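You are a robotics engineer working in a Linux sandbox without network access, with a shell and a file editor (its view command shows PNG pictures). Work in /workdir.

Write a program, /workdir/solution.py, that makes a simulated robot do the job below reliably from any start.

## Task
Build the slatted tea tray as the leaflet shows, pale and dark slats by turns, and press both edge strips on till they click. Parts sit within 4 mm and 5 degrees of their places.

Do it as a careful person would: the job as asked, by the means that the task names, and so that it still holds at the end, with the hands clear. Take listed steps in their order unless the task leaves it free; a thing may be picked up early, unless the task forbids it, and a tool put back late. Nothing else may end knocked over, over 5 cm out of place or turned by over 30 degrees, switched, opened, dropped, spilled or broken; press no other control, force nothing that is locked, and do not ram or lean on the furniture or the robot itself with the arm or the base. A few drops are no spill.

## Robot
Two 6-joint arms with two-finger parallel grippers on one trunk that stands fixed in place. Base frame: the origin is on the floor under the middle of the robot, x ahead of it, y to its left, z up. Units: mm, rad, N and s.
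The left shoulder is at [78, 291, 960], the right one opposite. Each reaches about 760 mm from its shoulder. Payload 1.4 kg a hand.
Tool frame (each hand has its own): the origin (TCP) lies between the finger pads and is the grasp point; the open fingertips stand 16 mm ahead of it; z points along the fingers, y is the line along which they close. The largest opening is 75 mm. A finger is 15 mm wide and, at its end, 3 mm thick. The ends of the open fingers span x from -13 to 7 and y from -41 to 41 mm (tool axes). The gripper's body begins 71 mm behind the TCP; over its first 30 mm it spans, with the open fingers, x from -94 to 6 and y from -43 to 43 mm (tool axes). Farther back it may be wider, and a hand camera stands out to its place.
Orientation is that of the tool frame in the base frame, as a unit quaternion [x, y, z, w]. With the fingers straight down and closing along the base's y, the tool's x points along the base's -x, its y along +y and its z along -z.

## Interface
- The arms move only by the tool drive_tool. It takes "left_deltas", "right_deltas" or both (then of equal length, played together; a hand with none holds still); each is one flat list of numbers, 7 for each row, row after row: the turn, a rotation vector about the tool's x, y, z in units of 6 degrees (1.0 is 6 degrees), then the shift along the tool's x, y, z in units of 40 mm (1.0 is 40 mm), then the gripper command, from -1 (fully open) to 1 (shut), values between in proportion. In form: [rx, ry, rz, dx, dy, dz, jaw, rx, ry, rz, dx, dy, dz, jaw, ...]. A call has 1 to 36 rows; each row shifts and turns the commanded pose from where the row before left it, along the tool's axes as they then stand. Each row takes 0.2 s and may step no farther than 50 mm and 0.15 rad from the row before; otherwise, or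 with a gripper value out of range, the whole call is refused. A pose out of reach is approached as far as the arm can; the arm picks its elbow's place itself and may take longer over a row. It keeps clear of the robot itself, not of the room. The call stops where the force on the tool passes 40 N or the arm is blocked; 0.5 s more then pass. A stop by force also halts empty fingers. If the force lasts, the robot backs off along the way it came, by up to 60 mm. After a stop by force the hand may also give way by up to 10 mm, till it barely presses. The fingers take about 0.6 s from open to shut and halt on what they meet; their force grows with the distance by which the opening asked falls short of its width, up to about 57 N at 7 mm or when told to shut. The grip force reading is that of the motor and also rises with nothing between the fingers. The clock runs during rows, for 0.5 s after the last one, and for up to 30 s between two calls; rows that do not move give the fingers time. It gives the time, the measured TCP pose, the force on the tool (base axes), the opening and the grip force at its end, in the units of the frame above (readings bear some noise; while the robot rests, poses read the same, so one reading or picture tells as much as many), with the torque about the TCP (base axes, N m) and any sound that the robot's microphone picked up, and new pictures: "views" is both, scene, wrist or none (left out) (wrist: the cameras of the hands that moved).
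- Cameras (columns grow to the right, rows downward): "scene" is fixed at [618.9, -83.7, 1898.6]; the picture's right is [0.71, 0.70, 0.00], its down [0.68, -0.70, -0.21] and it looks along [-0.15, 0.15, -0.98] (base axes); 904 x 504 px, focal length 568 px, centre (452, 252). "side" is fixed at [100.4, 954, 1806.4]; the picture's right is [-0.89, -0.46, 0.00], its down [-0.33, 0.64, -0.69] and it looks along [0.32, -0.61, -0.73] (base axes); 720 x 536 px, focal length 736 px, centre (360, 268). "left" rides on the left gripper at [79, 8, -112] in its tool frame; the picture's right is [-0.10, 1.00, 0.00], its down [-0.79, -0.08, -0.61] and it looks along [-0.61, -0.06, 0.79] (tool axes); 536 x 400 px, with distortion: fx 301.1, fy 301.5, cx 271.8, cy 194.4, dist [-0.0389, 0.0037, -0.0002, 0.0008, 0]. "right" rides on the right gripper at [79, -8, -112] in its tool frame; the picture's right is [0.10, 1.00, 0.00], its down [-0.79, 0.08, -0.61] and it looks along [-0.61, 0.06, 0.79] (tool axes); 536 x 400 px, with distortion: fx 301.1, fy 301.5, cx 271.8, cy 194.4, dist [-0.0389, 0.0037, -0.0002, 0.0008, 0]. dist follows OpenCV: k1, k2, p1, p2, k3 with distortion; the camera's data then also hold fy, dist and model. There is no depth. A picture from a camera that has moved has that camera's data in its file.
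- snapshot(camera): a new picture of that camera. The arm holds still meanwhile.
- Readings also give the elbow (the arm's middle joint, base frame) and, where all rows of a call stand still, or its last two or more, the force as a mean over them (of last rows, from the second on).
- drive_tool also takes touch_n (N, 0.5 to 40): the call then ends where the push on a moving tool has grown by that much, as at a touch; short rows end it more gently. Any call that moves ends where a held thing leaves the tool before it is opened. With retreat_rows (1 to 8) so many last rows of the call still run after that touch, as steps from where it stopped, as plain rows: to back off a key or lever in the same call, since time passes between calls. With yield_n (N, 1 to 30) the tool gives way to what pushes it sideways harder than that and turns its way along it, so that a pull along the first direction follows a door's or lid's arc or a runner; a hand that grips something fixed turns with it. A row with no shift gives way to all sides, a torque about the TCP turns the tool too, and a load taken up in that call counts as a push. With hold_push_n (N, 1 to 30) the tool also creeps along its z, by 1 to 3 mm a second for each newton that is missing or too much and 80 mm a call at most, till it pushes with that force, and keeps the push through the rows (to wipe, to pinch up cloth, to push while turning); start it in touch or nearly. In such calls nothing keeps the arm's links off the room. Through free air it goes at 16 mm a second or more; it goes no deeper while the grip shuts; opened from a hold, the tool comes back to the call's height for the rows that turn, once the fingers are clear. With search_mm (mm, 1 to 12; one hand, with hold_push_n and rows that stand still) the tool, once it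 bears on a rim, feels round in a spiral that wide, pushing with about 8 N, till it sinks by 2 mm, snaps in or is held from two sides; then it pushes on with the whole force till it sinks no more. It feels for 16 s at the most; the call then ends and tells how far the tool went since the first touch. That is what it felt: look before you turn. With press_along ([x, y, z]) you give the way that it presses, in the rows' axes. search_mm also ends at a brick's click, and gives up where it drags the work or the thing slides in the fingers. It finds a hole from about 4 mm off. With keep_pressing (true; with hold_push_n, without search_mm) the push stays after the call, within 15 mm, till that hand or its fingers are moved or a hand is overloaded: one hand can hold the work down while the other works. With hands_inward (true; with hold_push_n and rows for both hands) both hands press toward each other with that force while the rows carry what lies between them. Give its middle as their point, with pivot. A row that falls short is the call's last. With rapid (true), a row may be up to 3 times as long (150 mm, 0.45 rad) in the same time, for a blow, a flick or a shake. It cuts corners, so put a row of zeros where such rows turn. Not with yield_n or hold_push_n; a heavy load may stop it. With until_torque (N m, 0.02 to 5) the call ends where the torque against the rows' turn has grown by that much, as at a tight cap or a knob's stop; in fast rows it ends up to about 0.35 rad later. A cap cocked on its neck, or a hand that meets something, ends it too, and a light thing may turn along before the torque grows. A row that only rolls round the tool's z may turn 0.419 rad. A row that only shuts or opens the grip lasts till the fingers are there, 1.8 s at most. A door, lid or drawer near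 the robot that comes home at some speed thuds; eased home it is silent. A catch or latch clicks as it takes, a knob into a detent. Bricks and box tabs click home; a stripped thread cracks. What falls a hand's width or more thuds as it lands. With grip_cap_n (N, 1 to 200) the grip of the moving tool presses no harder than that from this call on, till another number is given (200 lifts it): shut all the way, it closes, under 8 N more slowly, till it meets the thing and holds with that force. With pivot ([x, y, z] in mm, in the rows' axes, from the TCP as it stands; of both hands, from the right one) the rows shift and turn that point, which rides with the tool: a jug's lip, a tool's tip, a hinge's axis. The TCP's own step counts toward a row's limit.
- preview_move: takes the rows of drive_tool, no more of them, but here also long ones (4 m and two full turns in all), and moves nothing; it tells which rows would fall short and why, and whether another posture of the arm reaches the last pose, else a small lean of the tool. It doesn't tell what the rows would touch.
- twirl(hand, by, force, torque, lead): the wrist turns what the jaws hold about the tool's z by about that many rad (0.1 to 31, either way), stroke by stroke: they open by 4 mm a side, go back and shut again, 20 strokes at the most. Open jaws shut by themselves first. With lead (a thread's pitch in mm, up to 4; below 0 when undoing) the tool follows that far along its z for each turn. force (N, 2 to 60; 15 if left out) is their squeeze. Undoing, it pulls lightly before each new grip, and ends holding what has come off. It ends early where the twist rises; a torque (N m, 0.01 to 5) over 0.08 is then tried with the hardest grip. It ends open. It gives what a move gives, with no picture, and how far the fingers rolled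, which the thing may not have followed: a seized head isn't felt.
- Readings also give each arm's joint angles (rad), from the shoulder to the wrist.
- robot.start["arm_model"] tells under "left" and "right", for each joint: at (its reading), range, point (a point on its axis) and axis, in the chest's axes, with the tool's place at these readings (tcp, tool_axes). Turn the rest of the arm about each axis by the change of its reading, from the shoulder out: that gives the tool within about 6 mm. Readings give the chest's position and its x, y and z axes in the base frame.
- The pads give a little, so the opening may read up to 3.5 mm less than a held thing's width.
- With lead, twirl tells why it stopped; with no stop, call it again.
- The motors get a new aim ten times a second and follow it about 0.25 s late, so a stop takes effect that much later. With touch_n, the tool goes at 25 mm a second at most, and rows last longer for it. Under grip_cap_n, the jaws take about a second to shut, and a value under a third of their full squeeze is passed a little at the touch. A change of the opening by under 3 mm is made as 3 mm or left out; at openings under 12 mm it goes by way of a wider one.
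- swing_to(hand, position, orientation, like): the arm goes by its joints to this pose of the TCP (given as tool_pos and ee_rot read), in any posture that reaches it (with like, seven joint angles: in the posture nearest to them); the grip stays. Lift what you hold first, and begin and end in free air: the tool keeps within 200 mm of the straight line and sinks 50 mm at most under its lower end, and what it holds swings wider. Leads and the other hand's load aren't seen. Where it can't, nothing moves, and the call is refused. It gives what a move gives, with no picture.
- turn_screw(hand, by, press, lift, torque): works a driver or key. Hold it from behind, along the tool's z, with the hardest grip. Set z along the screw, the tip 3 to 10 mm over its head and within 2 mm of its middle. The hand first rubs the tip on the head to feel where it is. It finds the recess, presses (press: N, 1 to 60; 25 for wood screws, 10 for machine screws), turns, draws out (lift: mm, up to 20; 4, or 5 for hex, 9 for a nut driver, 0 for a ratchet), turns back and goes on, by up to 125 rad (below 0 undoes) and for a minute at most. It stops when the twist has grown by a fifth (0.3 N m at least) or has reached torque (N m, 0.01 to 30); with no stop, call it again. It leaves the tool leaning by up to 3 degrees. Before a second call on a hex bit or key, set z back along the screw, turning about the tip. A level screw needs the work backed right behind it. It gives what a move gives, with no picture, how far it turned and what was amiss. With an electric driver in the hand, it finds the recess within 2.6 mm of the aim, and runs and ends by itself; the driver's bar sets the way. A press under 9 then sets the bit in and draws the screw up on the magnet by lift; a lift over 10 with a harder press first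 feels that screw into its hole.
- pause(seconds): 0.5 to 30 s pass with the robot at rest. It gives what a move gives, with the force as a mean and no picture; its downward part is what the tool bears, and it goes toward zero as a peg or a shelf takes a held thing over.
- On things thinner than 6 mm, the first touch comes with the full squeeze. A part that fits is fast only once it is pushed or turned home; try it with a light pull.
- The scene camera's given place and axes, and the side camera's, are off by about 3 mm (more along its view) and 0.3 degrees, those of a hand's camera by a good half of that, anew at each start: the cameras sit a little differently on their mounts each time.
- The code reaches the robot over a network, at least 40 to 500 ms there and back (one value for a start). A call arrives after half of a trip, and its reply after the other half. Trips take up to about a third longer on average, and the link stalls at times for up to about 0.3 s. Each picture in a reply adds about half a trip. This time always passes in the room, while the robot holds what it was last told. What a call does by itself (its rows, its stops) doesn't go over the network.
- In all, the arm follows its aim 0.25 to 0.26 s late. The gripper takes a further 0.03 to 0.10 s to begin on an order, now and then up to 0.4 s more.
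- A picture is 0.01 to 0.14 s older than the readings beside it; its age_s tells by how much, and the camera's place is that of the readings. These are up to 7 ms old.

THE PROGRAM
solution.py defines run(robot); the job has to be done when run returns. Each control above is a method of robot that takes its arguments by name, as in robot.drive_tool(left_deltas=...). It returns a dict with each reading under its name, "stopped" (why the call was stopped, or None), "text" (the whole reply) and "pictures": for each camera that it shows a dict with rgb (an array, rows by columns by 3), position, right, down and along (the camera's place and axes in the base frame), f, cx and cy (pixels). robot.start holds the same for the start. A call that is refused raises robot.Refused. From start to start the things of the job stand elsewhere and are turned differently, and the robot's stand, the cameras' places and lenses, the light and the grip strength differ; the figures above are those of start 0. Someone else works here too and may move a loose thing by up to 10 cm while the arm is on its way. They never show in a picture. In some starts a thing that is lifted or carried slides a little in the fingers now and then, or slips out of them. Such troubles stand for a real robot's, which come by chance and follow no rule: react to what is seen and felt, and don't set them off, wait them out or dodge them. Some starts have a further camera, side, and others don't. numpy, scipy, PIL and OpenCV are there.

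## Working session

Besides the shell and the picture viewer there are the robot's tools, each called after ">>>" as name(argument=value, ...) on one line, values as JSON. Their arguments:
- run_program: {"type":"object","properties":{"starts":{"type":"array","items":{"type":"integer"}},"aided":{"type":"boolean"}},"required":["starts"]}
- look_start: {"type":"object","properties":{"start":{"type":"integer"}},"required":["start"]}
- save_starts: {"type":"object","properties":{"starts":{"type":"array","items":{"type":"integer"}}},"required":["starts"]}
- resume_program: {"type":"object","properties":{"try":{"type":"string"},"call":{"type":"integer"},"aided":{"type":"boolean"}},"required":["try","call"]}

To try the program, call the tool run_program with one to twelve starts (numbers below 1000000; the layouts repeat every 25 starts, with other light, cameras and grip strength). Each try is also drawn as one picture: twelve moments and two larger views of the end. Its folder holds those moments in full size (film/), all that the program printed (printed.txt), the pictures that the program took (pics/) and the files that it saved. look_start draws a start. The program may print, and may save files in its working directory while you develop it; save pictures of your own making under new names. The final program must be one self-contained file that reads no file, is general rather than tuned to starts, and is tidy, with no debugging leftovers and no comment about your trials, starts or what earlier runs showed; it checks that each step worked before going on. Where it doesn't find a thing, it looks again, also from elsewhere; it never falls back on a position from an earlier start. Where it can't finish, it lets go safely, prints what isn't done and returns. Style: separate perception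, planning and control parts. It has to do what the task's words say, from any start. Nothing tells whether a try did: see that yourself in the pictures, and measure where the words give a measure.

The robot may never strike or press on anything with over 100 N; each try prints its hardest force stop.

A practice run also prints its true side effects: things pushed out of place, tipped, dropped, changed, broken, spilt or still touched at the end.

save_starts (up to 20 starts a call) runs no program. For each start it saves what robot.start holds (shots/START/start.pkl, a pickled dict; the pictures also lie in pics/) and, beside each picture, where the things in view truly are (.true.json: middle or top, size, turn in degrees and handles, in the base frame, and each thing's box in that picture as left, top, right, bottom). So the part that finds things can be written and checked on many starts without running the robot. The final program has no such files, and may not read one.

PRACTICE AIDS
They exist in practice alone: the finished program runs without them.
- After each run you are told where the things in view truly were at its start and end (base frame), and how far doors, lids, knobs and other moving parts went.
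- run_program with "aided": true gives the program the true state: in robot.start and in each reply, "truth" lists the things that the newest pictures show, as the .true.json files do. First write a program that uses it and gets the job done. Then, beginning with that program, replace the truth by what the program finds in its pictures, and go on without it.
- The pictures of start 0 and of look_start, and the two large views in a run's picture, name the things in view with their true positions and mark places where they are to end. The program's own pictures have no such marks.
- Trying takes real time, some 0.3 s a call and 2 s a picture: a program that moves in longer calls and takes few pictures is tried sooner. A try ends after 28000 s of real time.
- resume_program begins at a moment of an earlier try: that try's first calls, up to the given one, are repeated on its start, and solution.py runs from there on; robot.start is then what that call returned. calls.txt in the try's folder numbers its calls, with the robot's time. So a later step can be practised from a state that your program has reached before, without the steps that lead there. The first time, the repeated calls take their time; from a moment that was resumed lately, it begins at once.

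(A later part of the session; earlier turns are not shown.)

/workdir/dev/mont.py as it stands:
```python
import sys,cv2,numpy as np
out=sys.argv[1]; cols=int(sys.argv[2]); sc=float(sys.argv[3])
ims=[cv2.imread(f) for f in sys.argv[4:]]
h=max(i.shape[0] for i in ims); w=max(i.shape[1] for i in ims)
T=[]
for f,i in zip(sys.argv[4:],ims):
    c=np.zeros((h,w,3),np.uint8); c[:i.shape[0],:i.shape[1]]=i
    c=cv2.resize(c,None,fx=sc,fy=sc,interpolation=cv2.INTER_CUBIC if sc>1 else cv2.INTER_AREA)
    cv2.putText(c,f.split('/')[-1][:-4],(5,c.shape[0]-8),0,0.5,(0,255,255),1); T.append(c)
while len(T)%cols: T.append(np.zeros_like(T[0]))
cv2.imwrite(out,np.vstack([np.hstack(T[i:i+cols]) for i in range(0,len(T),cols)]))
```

```bash
cd /workdir; sed -n '20,36p;295,313p' runs/053_start168/trace.txt | sed -e 's/  */ /g' | cut -c1-220; echo; sed -n '150,200p' runs/053_start170/trace.txt | sed -e 's/  */ /g' | cut -c1-260; ls runs/053_start168 | head -20 | tr '\n' ' '
```

```text
 75.6 #20 carry_out drip pan(456.6 508.6 740.0|0.4) left off0 p10 open28 ->(545.9 150.2 752.0|-90.7) pl0 c0.0/0.0
 81.3 #21 . l [451.5 509.6 844.1] e [-2.7 0.6 1. ] [0.3 0. 0.4] F [-2.8 -1.1 -0.2] o28.6 
 81.3 #22 LOOK 7 ok l[-1.2 0.5 0.3][ 0.2 0.1 -0.1] M100 fr82
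 85.0 #23 . l [454.8 510.2 793.6] e [0.1 1.7 4.2] [ 0.3 -0.1 0.1] F [6.4 3.9 0.3] o28.6 
 85.0 #24 LOOK 8 ok l[-0.5 0.2 0.3][-0. -0. -0.] M100 fr74
 87.2 #25 . l [454.8 508.3 790.3] e [-0.3 1.2 3.8] [ 0.5 -0.2 0.2] F [0.5 0.7 0.8] o28.6 
 89.2 #26 . l [455.3 508. 764.5] e [0.2 0.9 3.5] [ 0.4 -0.2 0.2] F [0.3 1. 1.7] o28.6 
 90.8 #27 . l [455.1 507.9 757.3] e [-0.1 0.7 6.8] [0.2 0. 0.2] F [-3.2 -2. 3.7] o28.6 
 92.0 #28 . l [455.3 507.7 757.8] e [0.1 0.5 4.5] [ 0.2 -0.1 0.2] F [-1.4 0.4 1.6] o28.6 
 93.8 #29 . l [456.1 508.4 757.8] e [1. 1.2 4.6] [ 0.5 -0.2 0.2] F [0.1 1.1 2.3] o11.5 
 101.9 #30 . r [398.9 -85.4 930.2] e [-1.3 -2.2 0.2] [-0.3 0.2 -0.3] F [-1.8 -1.5 1.2] o75.0 
 107.9 #31 . l [543.2 151.7 846.1] e [-2.4 2.2 -2.3] [0.1 0.3 0.4] F [-3. 1.3 -1.6] o11.5 [ 0. -3.4 72.3 -0.1 -1.8 80.4]
 107.9 #34 tool left [ 0. -0. 0.]
 107.9 #34 LOOK 9 ok l[0.6 0.1 5.3][ 0.6 0.1 -0. ] r[-2.2 3.4 0.6][ 0.1 -0. 0.1] grip[ 0.1 -0.1 -0. ][0.2 0. 0. ] off[15.1 -2.9 67.4 15. -1.2 74.7] M86 fr41 dr86 be0 pa10 da61 da15
 107.9 #36 LOOK 10 ok l[ 0.4 0.1 -0.2][ 0. -0. -0.] r[-0.5 0.6 0.2][0. 0. 0.] grip[-0.3 -0. 0. ][ 0.1 0. -0. ] off[14.5 -2.8 67.5 14.4 -1.1 74.8] M86 fr41 dr86 be0 pa11 da62 da12
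 107.9 #36 MISHAP the frame is not where it was
 107.9 #36 recover
 647.4 #310 carry_out pale slat(409.9 -136.5 740.0|-88.8) right off0 p20 open42 ->(428.0 90.8 788.5|-0.7) pl1 c0.0/0.0
 660.0 #312 . l [179. 519.4 987.7] e [ 3. -0.2 -1.9] [0.2 0. 0. ] F [0.9 0.5 0. ] o31.9 
 663.0 #313 . r [ 410.6 -143.2 844.2] e [ 0.8 -1.5 0.1] [ 0.1 -0.2 -0.3] F [ 4.6 1.8 -0.4] o42.0 
 663.0 #315 LOOK 56 ok r[-11.9 0.1 6.2][0.6 0.2 0. ] M98 fr78 dr19
 667.8 #316 . r [ 412.6 -147.3 780.2] e [1.1 0.1 2.4] [-0.4 -0.2 -0.1] F [0.4 0. 1.3] o42.0 
 667.8 #318 LOOK 57 ok r[-2.5 6. 0.1][-0.3 0.1 -0.4] M100 fr80
 671.0 #319 . r [ 407.4 -144.6 777.6] e [-0.6 -0.5 2. ] [-0.4 -0.2 -0.1] F [-0.2 -0.3 0.8] o42.0 
 672.2 #320 . r [ 408.7 -141.6 776.8] e [-1.7 -1.4 0.4] [-0.5 -0.1 -0.2] F [-4.6 -1.8 0.9] o42.0 
 673.8 #321 . r [ 411. -141.1 762.3] e [1.1 0.1 2.1] [-0.3 -0.3 0.1] F [-3.3 -1.4 2.4] o42.0 
 675.4 #322 . r [ 412. -141.5 757.9] e [ 2.1 -0.4 9.5] [-0.2 -0.3 0. ] F [-1.4 -0.6 5.5] o42.0 
 675.4 #322 tool right [0. 0. 0.7]
 676.6 #323 . r [ 411.6 -140.4 757.6] e [ 1.9 -0. 4.3] [-0.2 -0.3 0. ] F [ 0.7 -0.2 2.6] o42.0 
 678.4 #324 . r [ 411.1 -139.4 757.4] e [1.9 0.7 4.3] [-0.1 -0.5 0. ] F [ 1.7 -0.1 2.1] o23.0 
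 684.8 #325 . l [285.1 325.4 930.1] e [3.6 0.9 0.3] [ 0.3 -0.4 0.5] F [-0.5 0.8 0.3] o75.0 
 692.6 #326 . r [419.6 91. 847.1] e [-0.4 -1. -0.6] [0.2 0.2 0.4] F [-2.8 -3.1 -0.6] o23.0 [-4.5 0.1 37.2 -4.7 1.8 45.5]
 692.6 #329 LOOK 58 FAILED r[7.4 3. 1.6][-1.4 1.5 0.3] l[ 1.4 -1.4 -0.8][ 0. -0.1 0.3] grip[-1.3 0.4 0.7][-0.2 0.3 -0.2] off[-3.8 -0.9 36.6 -4.1 0.6 44.6] M32 fr48 dr0 ed3 be38 be35 pa32* pa3 pa62 pa35* da43* da19 da0
 692.6 #331 LOOK 59 FAILED r[7.5 3.2 1.5][-1.3 1.4 0.4] l[ 0.3 -0.4 -0. ][-0. -0. 0.] grip[-1.3 0.4 0.8][-0. 0.4 -0.2] off[-4. -0.6 36.6 -4.3 0.9 44.7] M32 fr47 dr0 ed3 be39 be39 pa32* pa7 pa16 pa35* da42* da11 da0
 692.6 #331 MISHAP the frame is not where it was
 692.6 #331 recover

 255.2 #161 . l [524.2 104.9 791.6] e [1.6 1.6 9. ] [-0. 0.1 0.1] F [-1.1 -0.1 2.9] o11.1 [ 0. 0.7 -0.5 0. 0.8 0.4]
 255.2 #164 LOOK 32 ok l[-0.5 0.1 -0.4][-0. -0.1 -0. ] r[-0.1 0. -0. ][-0. 0. 0.] grip[-0. -0.1 0.1][ 0.4 -0. -0. ] off[ 0. 1.3 -0.4 0. 0.2 0.9] M74 fr90 be74
 257.2 #165 . l [524.3 104.4 792.2] e [1.6 1.6 4.4] [0.1 0.2 0.1] F [-3.8 2.7 1.2] o11.1 [0.5 1. 0.1 0.5 0.7 1.3]
 258.4 #166 . l [524.8 104.1 791.5] e [2.2 1.4 3.8] [-0.1 0. 0.1] F [ 0.4 -0.5 1. ] o20.4 
 260.0 #167 . l [524.4 104.9 836.9] e [ 1. 2.9 -4.3] [0.3 0.4 0.2] F [ 5.9 -2.3 -1.3] o20.4 
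 260.0 #170 LOOK 33 ok l[ 0.3 -0.4 0.7][-0. 0.1 -0. ] r[-0.1 -0.1 0.1][-0. 0. 0.] seat[0. 0.8 0.5 0. 0.8 0.7] M75 fr86
 260.0 #170 carry_out edge strip(371.5 109.4 740.0|-90.2) left off0 p15 open48 ->(562.0 346.0 740.0|0.0) plNone c0.0/0.0
 265.3 #171 . l [374.6 115.6 843.4] e [ 2.6 1.9 -0.4] [0.7 0.1 0. ] F [ 2.1 -1.4 -1.1] o48.1 
 265.3 #173 LOOK 34 ok l[ 0.1 0.1 -0.1][-0. 0. -0.] M99 fr96
 268.3 #174 . l [375.7 113.5 782.2] e [3.7 0.4 4. ] [ 0. -0.4 0. ] F [0.8 1. 0.9] o48.1 
 268.3 #176 LOOK 35 ok l[ 0. -0.1 0.1][0.1 0. 0. ] M99 fr92
 269.9 #177 . l [372.5 113.2 778.3] e [3.8 1.3 3.3] [ 0.1 -0.2 0.2] F [-0.5 0.9 0.9] o48.1 
 271.3 #178 . l [372.3 112.7 762.6] e [3.6 0.8 3.7] [ 0. -0.3 0.3] F [-0.3 0.8 1.2] o48.1 
 272.4 #179 . l [372.1 112.7 756.6] e [3.4 0.8 8.4] [ 0.1 -0.2 0.3] F [-1.3 1. 4.7] o48.1 
 272.4 #179 tool left [0. 0. 0.]
 273.2 #180 . l [372. 112.6 757. ] e [3.3 0.7 4.4] [ 0.1 -0.2 0.3] F [ 1. -0.9 2. ] o48.1 
 274.6 #181 . l [371. 112.3 756.7] e [2.3 0.4 4.2] [ 0.1 -0.2 0.3] F [-0.4 0.4 1.7] o29.2 
 276.4 #182 TEXT t: 276.4 | left_tool_pos: [366.3, 108.7, 836.6] | left_joint angles: [0.555, 0.415, 0.0, 1.89, 0.691, 1.339, -1.03] | left joints allow a turn about the tool's z of: [0.873, -3.316] | heard: thud, thud | stopped in row 7 (left hand): the held 
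 276.4 #182 MISHAP left arm: the edge strip slipped out
 276.4 #182 recover
 277.2 #183 . l [368.4 113.7 835.1] e [ 0. 0.2 -0.4] [0. 0. 0.] F [ 0.6 -0.2 0.3] o0.0 HEARD thud, thud
 278.0 #184 . l [366.5 114.5 840. ] e [-1.9 0.7 -3.5] [ 0.2 0.5 -0.1] F [ 0. -0.3 -0.9] o0.0 
 278.8 #185 . r [ 379. -131.4 926.7] e [ 0.1 -0.4 -1.7] [ 0. 0.5 -0.1] F [ 1.3 1.8 -0.9] o75.1 
 279.6 #186 . r [ 380. -131.4 926.7] e [ 1.1 -0.3 0. ] [ 0.1 -0.1 -0.1] F [-4.1 -0.5 0.4] o75.1 
 279.6 #186 survey
 287.0 #187 . l [178.6 520.1 988.8] e [ 0.7 -0.5 -1.5] [-0.1 0.2 -0.4] F [ 1. -0.8 -1.4] o0.0 
 294.0 #188 . r [ 180. -520.4 986.3] e [ 2.2 0.2 -3.4] [0.5 0.4 0.3] F [ 0.2 1.6 -2.5] o75.1 
 294.0 #190 SURVEY frame(563.7 104.3 740.1|91.7) seated edge strip(507.7 435.0 740.0|14.6) lost seated bearer(515.5 295.0 740.0|-3.9) pale slat(384.6 -209.8 740.0|87.0) pale slat(565.9 -85.4 740.0|1.9) pale slat(464.4 -214.8 740.0|-88.5) pale slat(509.9 -184.8
 294.0 #190 look_round
 304.4 #191 . l [390.9 237.6 941. ] e [0.5 1.7 0.7] [ 0.1 -0.1 0.5] F [ 0.7 -0.1 -0.2] o75.1 
 304.4 #193 LOOK 36 ok l[-1.3 0.4 0. ][ 0.1 -0. 0.1] fr91
 304.4 #193 SURVEY frame(564.3 104.1 740.1|91.4) seated edge strip(507.6 435.4 740.0|14.5) lost seated bearer(514.6 294.9 740.0|-4.3) pale slat(384.7 -209.7 740.0|87.1) pale slat(565.9 -85.4 740.0|1.9) pale slat(464.3 -214.9 740.0|-88.5) pale slat(509.8 -184.8
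 310.1 #194 . l [419.8 331.8 890.5] e [ 0.1 -1.7 0.8] [ 0.2 -0.2 0.1] F [-2.6 -0.3 -1. ] o75.1 
 310.1 #196 LOOK 37 ok l[ 0.1 -0.6 0.4][-0.1 0.1 -0.1] fr90
 310.1 #196 SURVEY frame(563.3 104.1 740.1|91.6) seated edge strip(507.6 435.4 740.0|14.5) lost seated bearer(515.6 294.9 740.0|-4.0) pale slat(384.9 -209.8 740.0|87.0) pale slat(565.9 -85.4 740.0|1.9) pale slat(464.3 -214.9 740.0|-88.5) pale slat(509.8 -184.8
 316.7 #197 . l [497.5 374.1 939.7] e [-2.3 -0.4 -0.4] [-0.1 0.3 -0.5] F [-3. -0.6 -1.5] o75.1 
 316.7 #199 LOOK 38 ok l[ 0.3 -0.1 -0.2][ 0.1 0.1 -0.1] fr98
 316.7 #199 SURVEY frame(563.1 104.3 740.1|91.5) seated edge strip(507.8 435.3 740.0|14.7) lost seated bearer(515.8 294.9 740.0|-4.1) pale slat(384.9 -209.8 740.0|87.0) pale slat(565.9 -85.4 740.0|1.9) pale slat(464.3 -214.9 740.0|-88.5) pale slat(509.8 -184.8
 323.4 #200 . l [179.5 522.9 988.5] e [ 2.3 1.9 -1.2] [-0. -0.2 -0.4] F [1.5 1.1 0.9] o75.1 
 331.2 #201 . r [393. -29.3 940.3] e [ 2.1 -2.6 0.3] [ 0.5 0.3 -0.2] F [-1.8 -2.6 -1.4] o75.1 
 331.2 #202 LOOK 39 ok r[-0.2 -0.2 0.1][ 0. -0. -0.] fr88
 331.2 #202 SURVEY frame(563.2 104.5 740.1|91.6) seated edge strip(508.0 435.2 740.0|14.6) lost seated bearer(515.4 294.8 740.0|-4.1) pale slat(384.9 -209.8 740.0|87.0) pale slat(565.8 -85.4 740.0|1.8) pale slat(464.0 -215.2 740.0|-88.4) pale slat(510.0 -184.7
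 337.3 #203 . r [ 421.5 -125.6 886.4] e [ 2. -0.8 -3.5] [ 0.2 0.5 -0.2] F [ 1.9 1.3 -0.2] o75.1 
 337.3 #204 LOOK 40 ok r[0.3 0.2 0.1][-0. -0.1 -0.1] fr93 dr72
 337.3 #204 SURVEY frame(563.3 104.9 740.1|91.6) seated edge strip(508.0 435.2 740.0|14.6) lost seated bearer(515.5 294.7 740.0|-4.1) pale slat(384.9 -209.9 740.0|87.0) pale slat(565.8 -85.4 740.0|1.9) pale slat(463.8 -215.1 740.0|-88.3) pale slat(509.8 -184.8
 343.6 #205 . r [ 500.9 -165.3 938.9] e [ 0.8 0.4 -1.4] [0.4 0. 0.5] F [-3.3 0.1 -0.2] o75.1 
 343.6 #206 LOOK 41 ok r[ 0.3 -0.4 -0.6][-0.2 0.1 -0.1] fr98
 343.6 #206 SURVEY frame(563.5 105.0 740.1|91.5) seated edge strip(508.0 435.2 740.0|14.6) lost seated bearer(515.5 294.7 740.0|-4.1) pale slat(384.9 -209.9 740.0|87.0) pale slat(565.9 -85.4 740.0|1.9) pale slat(463.8 -215.1 740.0|-88.3) pale slat(509.8 -184.8
 351.7 #207 . r [ 179.5 -521.1 986.3] e [ 2. -0.6 -3.4] [ 0.2 0.2 -0.2] F [-1.3 2. -2.9] o75.1 
 351.7 #207 pull_frame (447.5 105.0 740.0|90.0)
 359.3 #208 . l [484.4 105.9 844.9] e [0.7 1. 1.3] [-0.1 -0.2 0.6] F [1.1 0.6 1.2] o40.0 
calls.txt film film.png look001.jpg look002.jpg look003.jpg look004.jpg look005.jpg look006.jpg look007.jpg look008.jpg look009.jpg look010.jpg look011.jpg look012.jpg look013.jpg look014.jpg look015.jpg look016.jpg look017.jpg 
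```

View /workdir/runs/053_start168/look058.jpg

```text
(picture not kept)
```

```bash
cd /workdir; sed -n '1,19p' runs/053_start168/trace.txt | sed -e 's/  */ /g' | cut -c1-420; grep "LOOK.* r\[" runs/053_start168/trace.txt | sed -e 's/  */ /g' -e 's/grip.*\] M/M/' | cut -c1-170 | sed -n 4,30p; python3 dev/mont.py /tmp/m.jpg 3 0.6 runs/053_start168/look00[4-6].jpg
```

```text
 0.0 #0 survey
 7.4 #1 . l [178.5 520.2 990.5] e [ 1.2 -0.4 0.5] [-0.1 0. -0.1] F [0.6 0.5 0.9] o75.0 
 11.2 #2 . r [ 177.9 -521. 990.4] e [ 0.6 -0.2 0.4] [0. 0.2 0.5] F [ 1.8 -0.9 0.2] o75.0 
 11.2 #4 SURVEY frame(545.1 150.4 740.0|89.4) drip pan(456.7 505.2 740.0|0.7) edge strip(347.3 120.0 740.0|84.8) edge strip(414.7 147.7 740.0|-89.7) bearer(557.0 343.3 740.0|-7.4) bearer(521.9 401.1 740.0|0.8) pale slat(409.8 -134.4 740.0|-88.9) pale slat(340.4 -120.0 740.0|-63.2) pale slat(455.4 -143.1 740.0|-87.1) pale slat(499.5 -137.8 740.0|-88.4) dark slat(688.4 -45.4 740.0|-74.4) dark slat(612.5 -129.2 740.0|86
 11.2 #4 look_round
 24.8 #5 . l [388.5 280.5 940.1] e [-1.5 0.1 0.1] [0.1 0.2 0.2] F [-2.2 0.6 -0.3] o75.0 
 24.8 #6 LOOK 1 ok l[-1. 5.9 4.1][1.7 1.7 0.1] fr87 dr92* pa99*
 31.7 #7 . l [420.5 379.9 891. ] e [ 0.5 -0.5 1. ] [ 0.3 -0.2 0.1] F [-1.4 -1.2 -0.2] o75.0 
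 31.7 #9 LOOK 2 ok l[-4.7 0.1 0.6][-0. -1.2 0.1] fr89
 39.0 #10 . l [498.1 419.2 939.4] e [-1.8 -1. -0.5] [ 0.1 0.1 -0.3] F [-1.7 0.3 -0.4] o75.0 
 39.0 #11 LOOK 3 ok l[-1.4 -0.7 -0.6][0.3 0.1 0. ] fr78
 45.0 #12 . l [177.7 521.5 989.3] e [ 0.4 1. -0.4] [ 0.2 -0.1 -0.5] F [0.5 1. 0.8] o75.0 
 54.4 #14 . r [391.5 20. 940.1] e [ 1.5 -0.2 0.1] [ 0.1 -0.1 -0.2] F [ 0.3 -0.1 0.9] o75.0 
 54.4 #15 LOOK 4 ok r[ 9.3 -19. -2.2][-0.1 0.6 -2.3] fr53 dr1 ed81* ed74 be57 be25 pa27 pa65 da84* da70* da64*
 61.0 #16 . r [418.3 -79.5 886.9] e [-1.6 0.3 -3.1] [-0.5 0.3 -0.2] F [ 0.6 1.4 -0.5] o75.0 
 61.0 #17 LOOK 5 ok r[ 8.1 -4.4 -4.1][ 0.2 -1.1 -1.1] fr46 dr0 be52 be9 pa18 pa0 pa2 pa8 da28 da11 da0
 67.2 #18 . r [ 499.7 -118.7 940.5] e [-0.8 1.1 0.6] [ 0. -0.2 0.3] F [0.3 0.3 0.8] o75.0 
 67.2 #19 LOOK 6 ok r[-3.3 5.5 0.6][-0.7 -0.4 -0.5] fr53 da71 da66 da53
 75.6 #20 . r [ 177.9 -521.5 989.3] e [ 1. -0.6 -0.7] [-0.2 0. 0.2] F [ 1.2 -1.7 -0.1] o75.0 
 107.9 #34 LOOK 9 ok l[0.6 0.1 5.3][ 0.6 0.1 -0. ] r[-2.2 3.4 0.6][ 0.1 -0. 0.1] M86 fr41 dr86 be0 pa10 da61 da15
 107.9 #36 LOOK 10 ok l[ 0.4 0.1 -0.2][ 0. -0. -0.] r[-0.5 0.6 0.2][0. 0. 0.] M86 fr41 dr86 be0 pa11 da62 da12
 185.9 #67 LOOK 15 ok l[-2.1 0.9 0.7][0.2 0.3 0. ] r[-5.1 2.6 3.1][-0.5 -0.2 0.1] M86 fr41 dr86* be56 pa9 da66 da16
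 185.9 #69 LOOK 16 ok l[ 0.4 -0.1 -0.4][-0. 0. -0.] r[-1.1 0.5 0.7][-0.1 -0. 0. ] M87 fr42 dr87 be47 pa10 da65 da13
 266.7 #103 LOOK 21 ok l[-1. 0.6 0.2][ 0.1 0.2 -0.1] r[-3.4 1.9 2.3][-0.4 -0.3 0.1] M89 fr42 dr89* pa13 da68 da20
 266.7 #105 LOOK 22 ok l[ 2.2 -0.4 -1.9][-0.1 0. -0.1] r[-6.3 2.8 3.3][-0.4 -0.1 -0. ] M89 fr91* dr89* be56 pa24 da74 da24
 277.2 #111 LOOK 23 ok l[ 0.8 -0. -0.6][-0. -0. -0.1] r[-2.1 1.2 0.7][-0. 0.1 0.1] M83 fr82* dr83 ed98* da99* da27
 300.7 #122 LOOK 24 ok l[-0.2 0.9 -1.4][-0.2 -0.2 0. ] r[-0.4 0.6 1.2][ 0.1 -0. -0.1] M76 fr95 dr76 be70
 309.0 #128 LOOK 25 ok l[ 0.2 -0.7 0.7][ 0.1 0.1 -0. ] r[-0.4 0.4 0.6][ 0. -0. -0.] seat[ 1.7 1.4 -2.5 1.7 1.2 -1.3] M86 fr92 dr86* da98*
 468.4 #204 LOOK 38 ok l[ 1.6 -0.2 -0.1][-0.3 -0. -0.2] r[-5.8 7. 6.3][-0.8 -0.3 -0.3] M95 fr93 be95 be39 pa100* da99*
 475.8 #210 LOOK 39 ok l[-0. -0.3 -0.2][-0.1 0.1 -0. ] r[-0. 0.3 0.2][ 0.1 -0. -0. ] M91 fr91 be91 be43
 482.4 #216 LOOK 40 ok l[-0.7 -0.4 -0.2][-0.1 -0. 0.1] r[-0.1 0.3 0.1][ 0. -0. -0.] M91 fr93 be91 be40
 489.2 #222 LOOK 41 ok l[ 0.1 -0.1 0.2][-0. 0. -0.] r[0. 0.2 0.1][ 0. -0. -0.] M91 fr94 be91 be37
 509.0 #233 LOOK 42 ok l[-1.2 -0.2 -0.9][-0.1 0.1 -0. ] r[-0.1 0.2 0.1][ 0. -0. -0.] M81 fr89 dr66 be81 be37
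 517.1 #239 LOOK 43 ok l[ 0.4 -0.5 0.6][-0.1 -0.1 0. ] r[-0.1 -0.1 0.1][-0. 0. -0.] seat[0.3 0.8 0.9 0.3 0.6 0.5] M82 fr87 dr73 be41
 552.0 #257 LOOK 46 ok l[1.3 0.3 0.1][-0.1 0. -0.1] r[ 3. -1.8 -1. ][-0.5 -0.1 0.1] M93 fr91 be93
 558.6 #263 LOOK 47 ok l[-0.1 0.3 0.1][ 0. -0. 0.] r[-0. 0.3 -0.3][-0.2 0. -0.1] M86 fr90 be86
 570.0 #270 LOOK 48 ok l[0.1 0.5 0.4][ 0. -0.1 0. ] r[-0. 0.1 -0.1][-0. 0. -0.1] M89 fr88 be89
 578.2 #276 LOOK 49 ok l[0.8 0. 0.1][ 0.1 -0.1 -0. ] r[ 0.1 -0.2 -0.1][-0. 0. 0.] seat[0.1 0.2 0.7 0.1 0.3 0.7] M80 fr88
 624.6 #295 LOOK 52 ok l[-1.8 -1. 0. ][ 0.2 -0. 0.1] r[-3.7 -3.3 2.8][ 0. -0.3 0.6] M93 fr88 dr60 pa93*
 630.2 #299 LOOK 53 ok l[-0.2 -0.2 -0. ][-0. 0. 0.] r[-0.2 -0.1 0.1][-0. 0. 0.] M93 fr88 dr37 pa93
 640.2 #305 LOOK 54 ok l[-0.7 -0.2 -0.7][ 0. -0.1 0. ] r[-0.3 0.4 0.2][-0.1 0. -0.1] M85 fr88 dr21 ed64 pa85
 647.4 #310 LOOK 55 ok l[-0.5 0.5 0.7][-0. -0.1 -0.1] r[0.1 0. 0.1][-0. -0. -0.] seat[-0.8 -0.4 0.4 -0.8 -0.4 0.6] M80 fr88 dr58*
 663.0 #315 LOOK 56 ok r[-11.9 0.1 6.2][0.6 0.2 0. ] M98 fr78 dr19
 667.8 #318 LOOK 57 ok r[-2.5 6. 0.1][-0.3 0.1 -0.4] M100 fr80
 692.6 #329 LOOK 58 FAILED r[7.4 3. 1.6][-1.4 1.5 0.3] l[ 1.4 -1.4 -0.8][ 0. -0.1 0.3] M32 fr48 dr0 ed3 be38 be35 pa32* pa3 pa62 pa35* da43* da19 da0
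 692.6 #331 LOOK 59 FAILED r[7.5 3.2 1.5][-1.3 1.4 0.4] l[ 0.3 -0.4 -0. ][-0. -0. 0.] M32 fr47 dr0 ed3 be39 be39 pa32* pa7 pa16 pa35* da42* da11 da0
```

View /tmp/m.jpg

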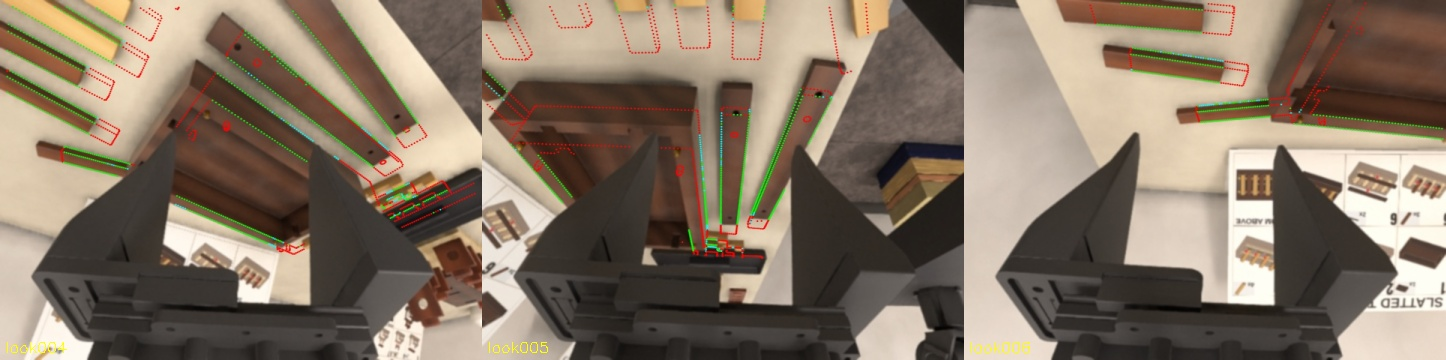

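```bash
cd /workdir; cat src/c_fit.py
```

```text
# ======================================================================================
# Perception: fitting the models' edges to pictures
# ======================================================================================

class Node:
    """An uncertain pose, relative to its parent. With no spread it is taken as known."""

    def __init__(self, local, sigma=None, parent=None):
        self.local, self.parent = local, parent
        self.expect(local, sigma)

    def expect(self, local, sigma):
        """Sets the prior, from six standard deviations or from their covariance."""
        self.local = self.mean = local
        self.covariance = np.diag(np.square(sigma)) if np.ndim(sigma) == 1 else sigma
        self.information = None if sigma is None else np.linalg.inv(self.covariance)

    @property
    def pose(self):
        return self.local if self.parent is None else self.parent.pose @ self.local

    def chain(self):
        return [self] + (self.parent.chain() if self.parent else [])


class Body:
    """A shape that rides on a node."""

    def __init__(self, shape, node):
        self.shape, self.node = shape, node

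    @property
    def pose(self):
        return self.node.pose


class View:
    """A picture with its camera, the robot's bodies that may hide things, and where the table is bare."""

    def __init__(self, picture, node, screens=(), ground=None):
        self.image = cv2.GaussianBlur(picture["rgb"].astype(np.float32), (0, 0), 0.6)
        self.focal = np.array([picture["f"], picture.get("fy", picture["f"])])
        self.centre = np.array([picture["cx"], picture["cy"]]) - 0.5
        self.lens = np.asarray(picture.get("dist", np.zeros(5)), float)
        self.node, self.screens, self.ground = node, list(screens), ground

    def project(self, points):
        """Pixels of points given in the base frame; far off the picture for those out of view."""
        seen = transform(inverse(self.node.pose), points)
        depth = np.maximum(seen[..., 2], 1.0)
        x, y = seen[..., 0] / depth, seen[..., 1] / depth
        k1, k2, p1, p2, _ = self.lens
        square = np.minimum(x * x + y * y, 4.0)
        radial = 1 + square * (k1 + square * k2)
        bent = np.stack([x * radial + 2 * p1 * x * y + p2 * (square + 2 * x * x),
                         y * radial + p1 * (square + 2 * y * y) + 2 * p2 * x * y], axis=-1)
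        return np.where(((seen[..., 2] > 20) & (square < 4))[..., None], bent * self.focal + self.centre, -1e4)

    def contains(self, pixels, margin=3):
        height, width = self.image.shape[:2]
        return ((pixels >= margin) & (pixels <= np.array([width, height]) - 1 - margin)).all(axis=-1)

    def colours(self, pixels):
        """Colours at a table of pixels."""
        return cv2.remap(self.image, pixels.astype(np.float32), None, cv2.INTER_LINEAR,
                         borderMode=cv2.BORDER_REPLICATE)

    def cast(self, targets, bodies):
        """What the camera sees toward each target: the share of the way, material and normal."""
        origin = self.node.pose[:3, 3]
        rays = targets - origin
        share = np.where(rays[:, 2] < -1e-6, (TABLE_Z - 0.3 - origin[2]) / np.minimum(rays[:, 2], -1e-6), 1e6)
        material, normal = np.full(len(rays), TABLE), np.tile(UP, (len(rays), 1))
        if self.ground is not None:
            material[~self.ground[cells_of(origin + rays * share[:, None])]] = OTHER
        for body in list(bodies) + self.screens:
            place = body.pose
            start, local = transform(inverse(place), origin), rays @ place[:3, :3]
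            near = np.arange(len(rays))
            if body.shape.bounds.depth(start) > 0:
                near = np.flatnonzero(np.isfinite(body.shape.bounds.hit(start, local)[0]))
            for solid in body.shape.solids if len(near) else ():
                entry, face = solid.hit(start, local[near])
                nearer = entry < share[near]
                rows = near[nearer]
                share[rows], material[rows] = entry[nearer], solid.material
                normal[rows] = face[nearer] @ place[:3, :3].T
        return share, material, normal


SINK = 1.0


def expected_colour(material, normal):
    return COLOURS[material] * (0.6 + 0.4 * np.clip(normal[:, 2:], -0.3, 1))


def hue(colours):
    """Two colour ratios, which shade leaves as they are."""
    return -np.diff(np.log(colours + 4), axis=-1)


class Outline:
    """The edge points of one body that one view should show, and the step in colour across each."""

    LEAST_CONTRAST = 18.0
    CLEAR_HUE_STEP = 0.25

    def __init__(self, view, body, bodies):
        self.view, self.body = view, body
        shape, place = body.shape, body.pose
        points = transform(place, shape.points)
        self.resting = np.outer(points[:, 2] < TABLE_Z + FEET_Z + 0.5, UP)
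        sight = unit(view.node.pose[:3, 3] - points) @ place[:3, :3]
        facing = np.maximum((sight * shape.first_faces).sum(1), (sight * shape.second_faces).sum(1))
        self.rows = np.flatnonzero((facing > 0.05) & view.contains(view.project(points)))
        self.contrast, self.hue_step = np.zeros((0, 3)), np.zeros((0, 2))
        if len(self.rows):
            self._keep_visible(points[self.rows], bodies)
        self.found = self.normals = np.zeros((len(self.rows), 2))
        self.weights = np.zeros(len(self.rows))

    def _keep_visible(self, points, bodies):
        view = self.view
        sight = points - view.node.pose[:3, 3]
        distance = np.linalg.norm(sight, axis=1)
        across = unit(np.cross(sight, self.body.shape.tangents[self.rows] @ self.body.pose[:3, :3].T))
        pixel = across * (distance / view.focal[0])[:, None]
        offsets = (-2.2, -0.3, 0.3, 2.2, 0.0)
        targets = np.vstack([points + offset * pixel for offset in offsets])
        share, material, normal = view.cast(targets, bodies)
        colour = expected_colour(material, normal).reshape(len(offsets), -1, 3)
        share, material = share.reshape(len(offsets), -1), material.reshape(len(offsets), -1)
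        contrast = colour[2] - colour[1]
        size = np.linalg.norm(contrast, axis=1)
        beside = np.linalg.norm(colour[0] - colour[1], axis=1) + np.linalg.norm(colour[3] - colour[2], axis=1)
        keep = ((1 - share[4]) * distance < 0.6) & (material != OTHER).all(axis=0) & (size > self.LEAST_CONTRAST)
        keep &= beside < 0.8 * size
        toward = view.project(points + pixel) - view.project(points)
        self.rows = self.rows[keep]
        flip = np.sign((self.geometry()[2] * toward[keep]).sum(1))
        self.contrast = contrast[keep] * flip[:, None]
        self.hue_step = (hue(colour[2]) - hue(colour[1]))[keep] * flip[:, None]

    def __len__(self):
        return len(self.rows)

    def points(self):
        """The points in the base frame. Edges that rest on the table show a little above it."""
        return transform(self.body.pose, self.body.shape.points[self.rows]) + self.resting[self.rows] * SINK

    def geometry(self):
        """The points in the base frame, their pixels, the edges' normals and spacing in pixels."""
        shape, place, points = self.body.shape, self.body.pose, self.points()
        pixels = self.view.project(points)
        along = (self.view.project(points + 0.1 * shape.tangents[self.rows] @ place[:3, :3].T) - pixels) * 10
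        return points, pixels, unit(along[:, ::-1] * (1, -1)), np.linalg.norm(along, axis=1)

    def response(self, reach):
        """How much the picture looks like the expected step, each half pixel along the normals.

        Shadows may turn a step in brightness round, so between unlike hues it is the hue that tells.
        """
        _, pixels, normals, spacing = self.geometry()
        offsets = np.arange(-reach - 1.5, reach + 1.51, 0.5)
        line = pixels[:, None] + offsets[:, None] * normals[:, None]
        along = (normals[:, ::-1] * (1, -1) * np.minimum(spacing / 3, 2.0)[:, None])[:, None]
        profile = sum(self.view.colours(line + k * along) for k in (-1, 0, 1)) / 3
        steps, hues = profile[:, 5:-1] - profile[:, 1:-5], hue(profile)
        size, hue_size = (np.linalg.norm(step, axis=1)[:, None] for step in (self.contrast, self.hue_step))
        agreement = np.einsum("nkc,nc->nk", hues[:, 6:] - hues[:, :-6], self.hue_step) / np.maximum(hue_size, 0.1) ** 2
        by_hue = hue_size > self.CLEAR_HUE_STEP
        steepness = np.where(by_hue, np.linalg.norm(steps, axis=2), np.einsum("nkc,nc->nk", steps, unit(self.contrast)))
        strength = steepness * np.where(by_hue, np.clip(2.5 * agreement - 0.25, -1, 1), 1)
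        size = np.where(by_hue, np.minimum(size, 60), size)
        return offsets[3:-3], strength / size, size[:, 0], steepness

    def measure(self, reach):
        """Seeks each point's edge within so many pixels."""
        _, pixels, self.normals, spacing = self.geometry()
        offsets, response, size, steepness = self.response(reach)
        middle = response[:, 1:-1]
        peaks = (middle >= response[:, :-2]) & (middle > response[:, 2:])
        peaks &= (middle > 0.1) & (middle * size[:, None] > 5)
        score = np.where(peaks, np.minimum(middle, 0.45) * np.exp(-(offsets[1:-1] / reach) ** 2), 0)
        rows, best = np.arange(len(self)), score.argmax(axis=1) + 1
        before, peak, after = (steepness[rows, best + k] for k in (-1, 0, 1))
        fine = np.clip(0.25 * (after - before) / np.maximum(2 * peak - before - after, 1e-6), -0.6, 0.6)
        self.found = pixels + (offsets[best] + fine)[:, None] * self.normals
        clearness = (score.max(axis=1) > 0) * np.clip(response[rows, best] * size / 30, 0, 1)
        self.weights = clearness * np.minimum(spacing / 6, 1) * (1 - 0.8 * self.resting[self.rows, 2])

    def misses(self):
        """How far, in pixels, each point lies from the edge found for it."""
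        return ((self.geometry()[1] - self.found) * self.normals).sum(1)

    def crosswise(self):
        """Which of the points lie on edges that tell the body's place along its length."""
        return np.abs(unit(self.body.shape.tangents[self.rows])[:, 0]) < 0.8

    def support(self):
        """How many points lie on an edge in the picture, and of how many. Faint edges count less."""
        found = (self.weights > 0) & (np.abs(self.misses()) < 1.2)
        worth = np.where(np.linalg.norm(self.hue_step, axis=1) > 0.1, 1.0, np.where(found, 0.3, 0.12))
        return np.array([worth @ found, worth.sum()])

    def jacobians(self):
        """For each uncertain node, how the misses change with a step of it."""
        points = self.points()
        pixels = self.view.project(points)
        slope = np.stack([((self.view.project(points + 0.05 * axis) - pixels) * self.normals).sum(1) * 20
                          for axis in np.eye(3)], axis=1)
        of_body, of_view = self.body.node.chain(), self.view.node.chain()
        for node in of_body + of_view:
            if node.information is not None and (node in of_body) != (node in of_view):
                place = node.pose
                local = slope @ place[:3, :3] * (1 if node in of_body else -1)
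                yield node, np.c_[local, np.cross(transform(inverse(place), points), local)]


PIXEL_NOISE = 0.8


def adjust(outlines, nodes, tolerance):
    """One robust Gauss-Newton step on the nodes. Returns the posterior information matrix."""
    where = {node: slice(6 * k, 6 * k + 6) for k, node in enumerate(nodes)}
    information, gradient = np.zeros((6 * len(nodes),) * 2), np.zeros(6 * len(nodes))
    for node, block in where.items():
        information[block, block] += node.information
        gradient[block] += node.information @ step_between(node.mean, node.local)
    for outline in outlines:
        misses = outline.misses()
        weights = outline.weights / (1 + (misses / tolerance) ** 2) ** 2 / PIXEL_NOISE ** 2
        blocks = [(where[node], jacobian) for node, jacobian in outline.jacobians() if node in where]
        for block, jacobian in blocks:
            gradient[block] += jacobian.T @ (weights * misses)
            for other, second in blocks:
                information[block, other] += jacobian.T @ (weights[:, None] * second)
    step = -np.linalg.solve(information, gradient)
    for node, block in where.items():
        node.local = node.local @ step_pose(step[block])
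    return information


def outlines_of(views, targets, bodies):
    every = (Outline(view, body, bodies) for view in views for body in targets)
    return [outline for outline in every if len(outline)]


def support_of(outlines):
    return sum((outline.support() for outline in outlines), np.zeros(2))


def fit(views, targets, bodies, nodes, reaches=((8, 5), (3, 2))):
    """Moves the nodes till the targets' edges lie on those in the pictures. Returns the outlines."""
    for stage in reaches:
        outlines = outlines_of(views, targets, bodies)
        for reach in stage:
            for outline in outlines:
                outline.measure(reach)
            for share in (0.8, 0.5):
                information = adjust(outlines, nodes, share * reach)
    covariance = np.linalg.inv(information)
    for k, node in enumerate(nodes):
        node.covariance = covariance[6 * k:6 * k + 6, 6 * k:6 * k + 6]
    return outlines


def camera_pose(picture):
    u, _, v = np.linalg.svd(np.c_[picture["right"], picture["down"], picture["along"]])
    return pose(picture["position"], u @ v)


def hand_bodies(node, opening, own_camera):
    bodies = [Body(PALM, node)] + [Body(FINGERS[side], Node(pose((0, side * opening / 2, 0)), parent=node))
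                                   for side in SIDES]
    return bodies if own_camera else bodies + [Body(CAMERA_MOUNT, node)]


def slide_search(view, outlines, reach, turns=(0.0,)):
    """The turn of the camera that lays the outlines best on the picture's edges."""
    blurred = cv2.GaussianBlur(view.image, (0, 0), 2.0)
    slopes = np.dstack([cv2.Sobel(blurred, -1, 1, 0), cv2.Sobel(blurred, -1, 0, 1)]) / 8
    points, _, normals, spacing = (np.concatenate(x) for x in zip(*(o.geometry() for o in outlines)))
    contrast = np.vstack([o.contrast for o in outlines])
    pick = np.flatnonzero(np.diff(np.floor(np.cumsum(spacing) / max(spacing.sum() / 400, 6)), prepend=0))
    size = np.linalg.norm(contrast[pick], axis=1)
    pattern = (normals[pick, :, None] * (contrast[pick] / size[:, None] ** 2)[:, None]).reshape(-1, 6)
    seen = transform(inverse(view.node.pose), points[pick])
    angles = np.arange(-reach, reach + 1e-9, 2.5 / view.focal[0])
    best = (-np.inf, None)
    for turn, tilt in itertools.product(turns, angles):
        vectors = np.c_[np.full(len(angles), tilt), angles, np.full(len(angles), turn)]
        turned = np.einsum("nj,kji->kni", seen, Rotation.from_rotvec(vectors).as_matrix())
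        pixels = view.project(transform(view.node.pose, turned))
        column, row = np.clip(np.rint(pixels), 0, np.array(slopes.shape[1::-1]) - 1).astype(int).transpose(2, 0, 1)
        response = np.clip((slopes[row, column] * pattern).sum(-1) * 6, -0.3, 0.7) * view.contains(pixels)
        scores = response @ np.minimum(size / 120, 1)
        if scores.max() > best[0]:
            best = (scores.max(), vectors[scores.argmax()])
    return pose(axes=rotation(best[1]))


def length_search(body, outlines, reach=16):
    """The shift of a body along its length that lays its ends and marks best on the pictures' edges."""
    start, shifts, scores = body.node.local, np.arange(-reach, reach + 0.1, 0.5), []
    crosswise = [outline.crosswise() for outline in outlines]
    for shift in shifts:
        body.node.local = start @ pose((shift, 0, 0))
        scores.append(sum((np.clip(outline.response(0)[1][rows, 0], -0.2, 0.7)
                           * np.minimum(outline.geometry()[3][rows] / 6, 1)).sum()
                          for outline, rows in zip(outlines, crosswise)))
    body.node.local = start
    scores = np.array(scores)
    return shifts[scores.argmax()] if scores.max() > 1.3 * scores[np.abs(shifts) <= 1].max() + 0.6 else 0.0
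```

```bash
cd /workdir; cat dev/replay.py; sed -n 30,80p dev/trace.py; cat dev/state.py
```

```text
# replay.py run [look numbers...]: re-fits recorded looks with the present code; overlays in /tmp/rp/
import sys,glob,pickle,os
os.environ['OFFLINE']='1'
src=''.join(open(f).read() for f in sorted(glob.glob('/workdir/src/[a-z]_*.py')))+open('/workdir/dev/state.py').read()+open('/workdir/dev/trace.py').read()
exec(compile(src,'sol','exec'))
class Rec:
    def __init__(s,run):
        s.dir=glob.glob('/workdir/runs/%s*'%run)[0]
        s.start,s.looks,s.end=pickle.load(open(s.dir+'/looks.pkl','rb')); s.pics=None
        s.worker=Worker(type('R',(),{'start':s.start})); s.w=s.worker.world
    def load(s,n):
        if s.pics is None:
            s.pics={}
            for f in glob.glob(s.dir+'/pics/*.png'):
                s.pics[int(cv2.imread(f).sum())]=f
        d,pics,lw=s.looks[n-1]; w=s.w; load_world(w,d)
        return {h:dict(pics[h.name],rgb=cv2.imread(s.pics[pics[h.name]['rgb']])[...,::-1].copy()) for h in w.hands if h.name in pics},None if lw is None else w.parts[lw]
if __name__=='__main__':
    r=Rec(sys.argv[1]); os.makedirs('/tmp/rp',exist_ok=True); os.chdir('/tmp/rp')
    for n in map(int,sys.argv[2:]) if sys.argv[2:] else range(1,len(r.looks)+1):
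        _T['n']=n-1; r.w.look(*r.load(n))
    h=self.hand; e=miss_between(self.command,h.reading); line=''
    w=_T['w']
    if h.load and _T.get('local') is not None: line=str(_T['local'].offsets().ravel())
    snd=['HEARD '+self.heard] if self.heard!=getattr(self,'told','') and self.heard else []; self.told=self.heard
    _p('.',h.name[0],h.pose[:3,3],'e',e[:3],e[3:]/DEG,'F',self.force,'o%.1f'%h.opening,line,*snd,*(['room%.0f/%.0f'%(h.kinematics.solve(self.command)[1],h.kinematics.solve(h.reading)[1]),'q',np.array(_T['reply'][h.name+'_joint angles'])/DEG] if h.kinematics.solve(h.reading)[1]<7 else []))
_trace(Arm,'drive',_after_drive)
_fi=Fitting.__init__
def _finit(self,*a): _fi(self,*a); _T['local']=_T['fit']=self
Fitting.__init__=_finit
_trace(Arm,'follow')
_trace(Hand,'_move_tool',lambda self,r,s:_p('tool',self.name,s))
_fs=World._follow_slide
def _follow(self,part,views):
    g=part.node.mean; t=time.time(); _fs(self,part,views)
    if part.node.mean is not g:
        s=step_between(g,part.node.mean); _p('SLID',s[:3],s[3:]/DEG,'%.1fs'%(time.time()-t))
World._follow_slide=_follow
_lg=Worker.let_go
def _let(self,*a): _T['local']=None; _T['last']=a[0].load; return _lg(self,*a)
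Worker.let_go=_let
_acc=World._accept
def _accept(self,views,outlines,before):
    ch={h.name[0]:step_between(h.node.mean,h.node.local) for h in views}
    im=overlay(views,outlines)
    mv={p:step_between(p.node.mean,p.node.local) for p in self.known()}
    r=_acc(self,views,outlines,before); _T['n']+=1
    cv2.imwrite('look%03d.jpg'%_T['n'],im)
    line=' '.join('%s%s%s'%(k,v[:3],v[3:]/DEG) for k,v in ch.items())
    ms=' '.join('%s%d'%(p.kind.name[:2],p.match*100)+('*' if np.linalg.norm(mv[p][:3])>1.5 else '') for p in self.known() if p.match is not None and (p.match<0.75 or p.state==HELD or p.kind is FRAME or np.linalg.norm(mv[p][:3])>1.5))
    for p in self.those(SEATED):
        if p.match is not None and p is _T.get('last'): line+=' seat%s'%_T['fit'].offsets().ravel()
    for h in views:
        if h.load:
            line+=' grip%s%s'%(mv[h.load][:3],mv[h.load][3:]/DEG)
            if _T.get('local') is not None: line+=' off'+str(_T['local'].offsets().ravel())
    lw=_T.get('lw')
    if lw: line+=' M%s'%('-' if lw.match is None else '%d'%(lw.match*100))
    _p('LOOK',_T['n'],'ok' if r else 'FAILED',line,ms)
    return r
World._accept=_accept
_tk=Worker.take
def _take(self,*a): _T['last']=_T['local']=None; return _tk(self,*a)
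Worker.take=_take
_lk=World.look
def _look(self,pictures,lengthwise=None):
    _T['lw']=lengthwise
    _T['looks'].append((dump_world(self),{h.name:dict(p,rgb=int(p['rgb'].sum())) for h,p in pictures.items()},self.parts.index(lengthwise) if lengthwise else None))
    return _lk(self,pictures,lengthwise)
World.look=_look
_trace(World,'seek',lambda self,r,v:_p('SURVEY',*[_s(p) if p.state==LOOSE else p.state for p in self.parts]))
_ph=plan_hook
def dump_world(w):
    nodes=[None,w.frame.node]+[h.node for h in w.hands]
    return dict(parts=[(p.state,p.node.local,p.sigma,nodes.index(p.node.parent),p.place) for p in w.parts],clicked=[p.clicked for p in w.parts],
      hands=[(h.calibration.faults.copy(),h.calibration.covariance.copy(),h.calibration.play,h.calibration.reading,h.opening,w.parts.index(h.load) if h.load else None,h.camera.local) for h in w.hands],
      cams={k:(n.local,n.mean,n.covariance) for k,n in w.cameras.items()},
      masks=[None if m is None else np.packbits(m) for m in (w.table,w.foreign,w.ground)])
def load_world(w,d):
    nodes=[None,w.frame.node]+[h.node for h in w.hands]
    for p,(st,loc,sg,par,pl) in zip(w.parts,d['parts']):
        p.state,p.sigma,p.node.parent,p.place=st,sg,nodes[par],pl; p.confirmed=True; p.node.expect(loc,sg)
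    for h,(f,c,pl,r,o,l,cam) in zip(w.hands,d['hands']):
        k=h.calibration; k.faults,k.covariance,k.play,k.reading=f.copy(),c.copy(),pl,r; h.opening=o; h.load=None if l is None else w.parts[l]
        h.node.local=k.true_pose(r); h.camera.local=cam; h.first_grip=None if l is None else inverse(h.load.node.local)
    for p,c in zip(w.parts,d.get('clicked',[])): p.clicked=c
    for k,(l,m,c) in d['cams'].items(): w.cameras[k].local=l
    w.table,w.foreign,w.ground=[None if m is None else np.unpackbits(m)[:GRID.shape[0]*GRID.shape[1]].reshape(GRID.shape[:2])>0 for m in d['masks']]
def overlay(views,outlines,scale=1.5):
    ims=[]
    for v in views.values():
        im=np.clip(v.image,0,255).astype(np.uint8)[...,::-1].copy(); im=cv2.resize(im,None,fx=scale,fy=scale)
        for o in outlines:
            if o.view is v:
                for q,w,e in zip(o.geometry()[1],o.weights,o.misses()):
                    cv2.circle(im,tuple(int(c) for c in ((q+0.5)*scale-0.5)*16),14,(0,255,0) if w>0 and abs(e)<0.6 else (255,255,0) if w>0 and abs(e)<1.2 else (0,0,255),-1,cv2.LINE_AA,4)
        ims.append(im)
    return np.hstack(ims)
```

```bash
cd /workdir; for d in runs/0[45]*; do [ -f $d/trace.txt ] && grep -m6 " LOOK " $d/trace.txt | awk -v d=${d#runs/} '{ if ($4<=6) {match($0,/ fr[0-9]+/); s=s" "substr($0,RSTART+3,RLENGTH-3) (($5=="FAILED")?"F":"")} } END{print d, s}'; done | awk '{m=100; for(i=2;i<=NF;i++){v=$i+0; if(v<m)m=v}; if (m<72) print}'; ls runs | wc -l
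```

```text
043_start105  85 91 67 84 94 95
043_start118  86 91 81 34 23 64
044_start127  64 94 93 85 96 97
044_start133  97 79 61 96 98 95
044_start139  72 61 95 98 91 97
044_start148  93 79 71 96 97 95
049_start133  74 74 70 88 79 67
050_start133  97 79 61 94 98 96
050_start14  79 62 98 97 90 96
050_start2  48 95 97 88 94 98
051_start2  48 94 96 86 94 97
052_start150  59 92 99 96 93 98
052_start154  39 78 61 64 98 99
052_start155  92 85 69 95 95 96
052_start163  98 85 61 96 99 96
053_start155  93 88 70 96 94 94
053_start168  87 89 78 53 46 53
053_start169  66 79 61 96 80 98
157
```

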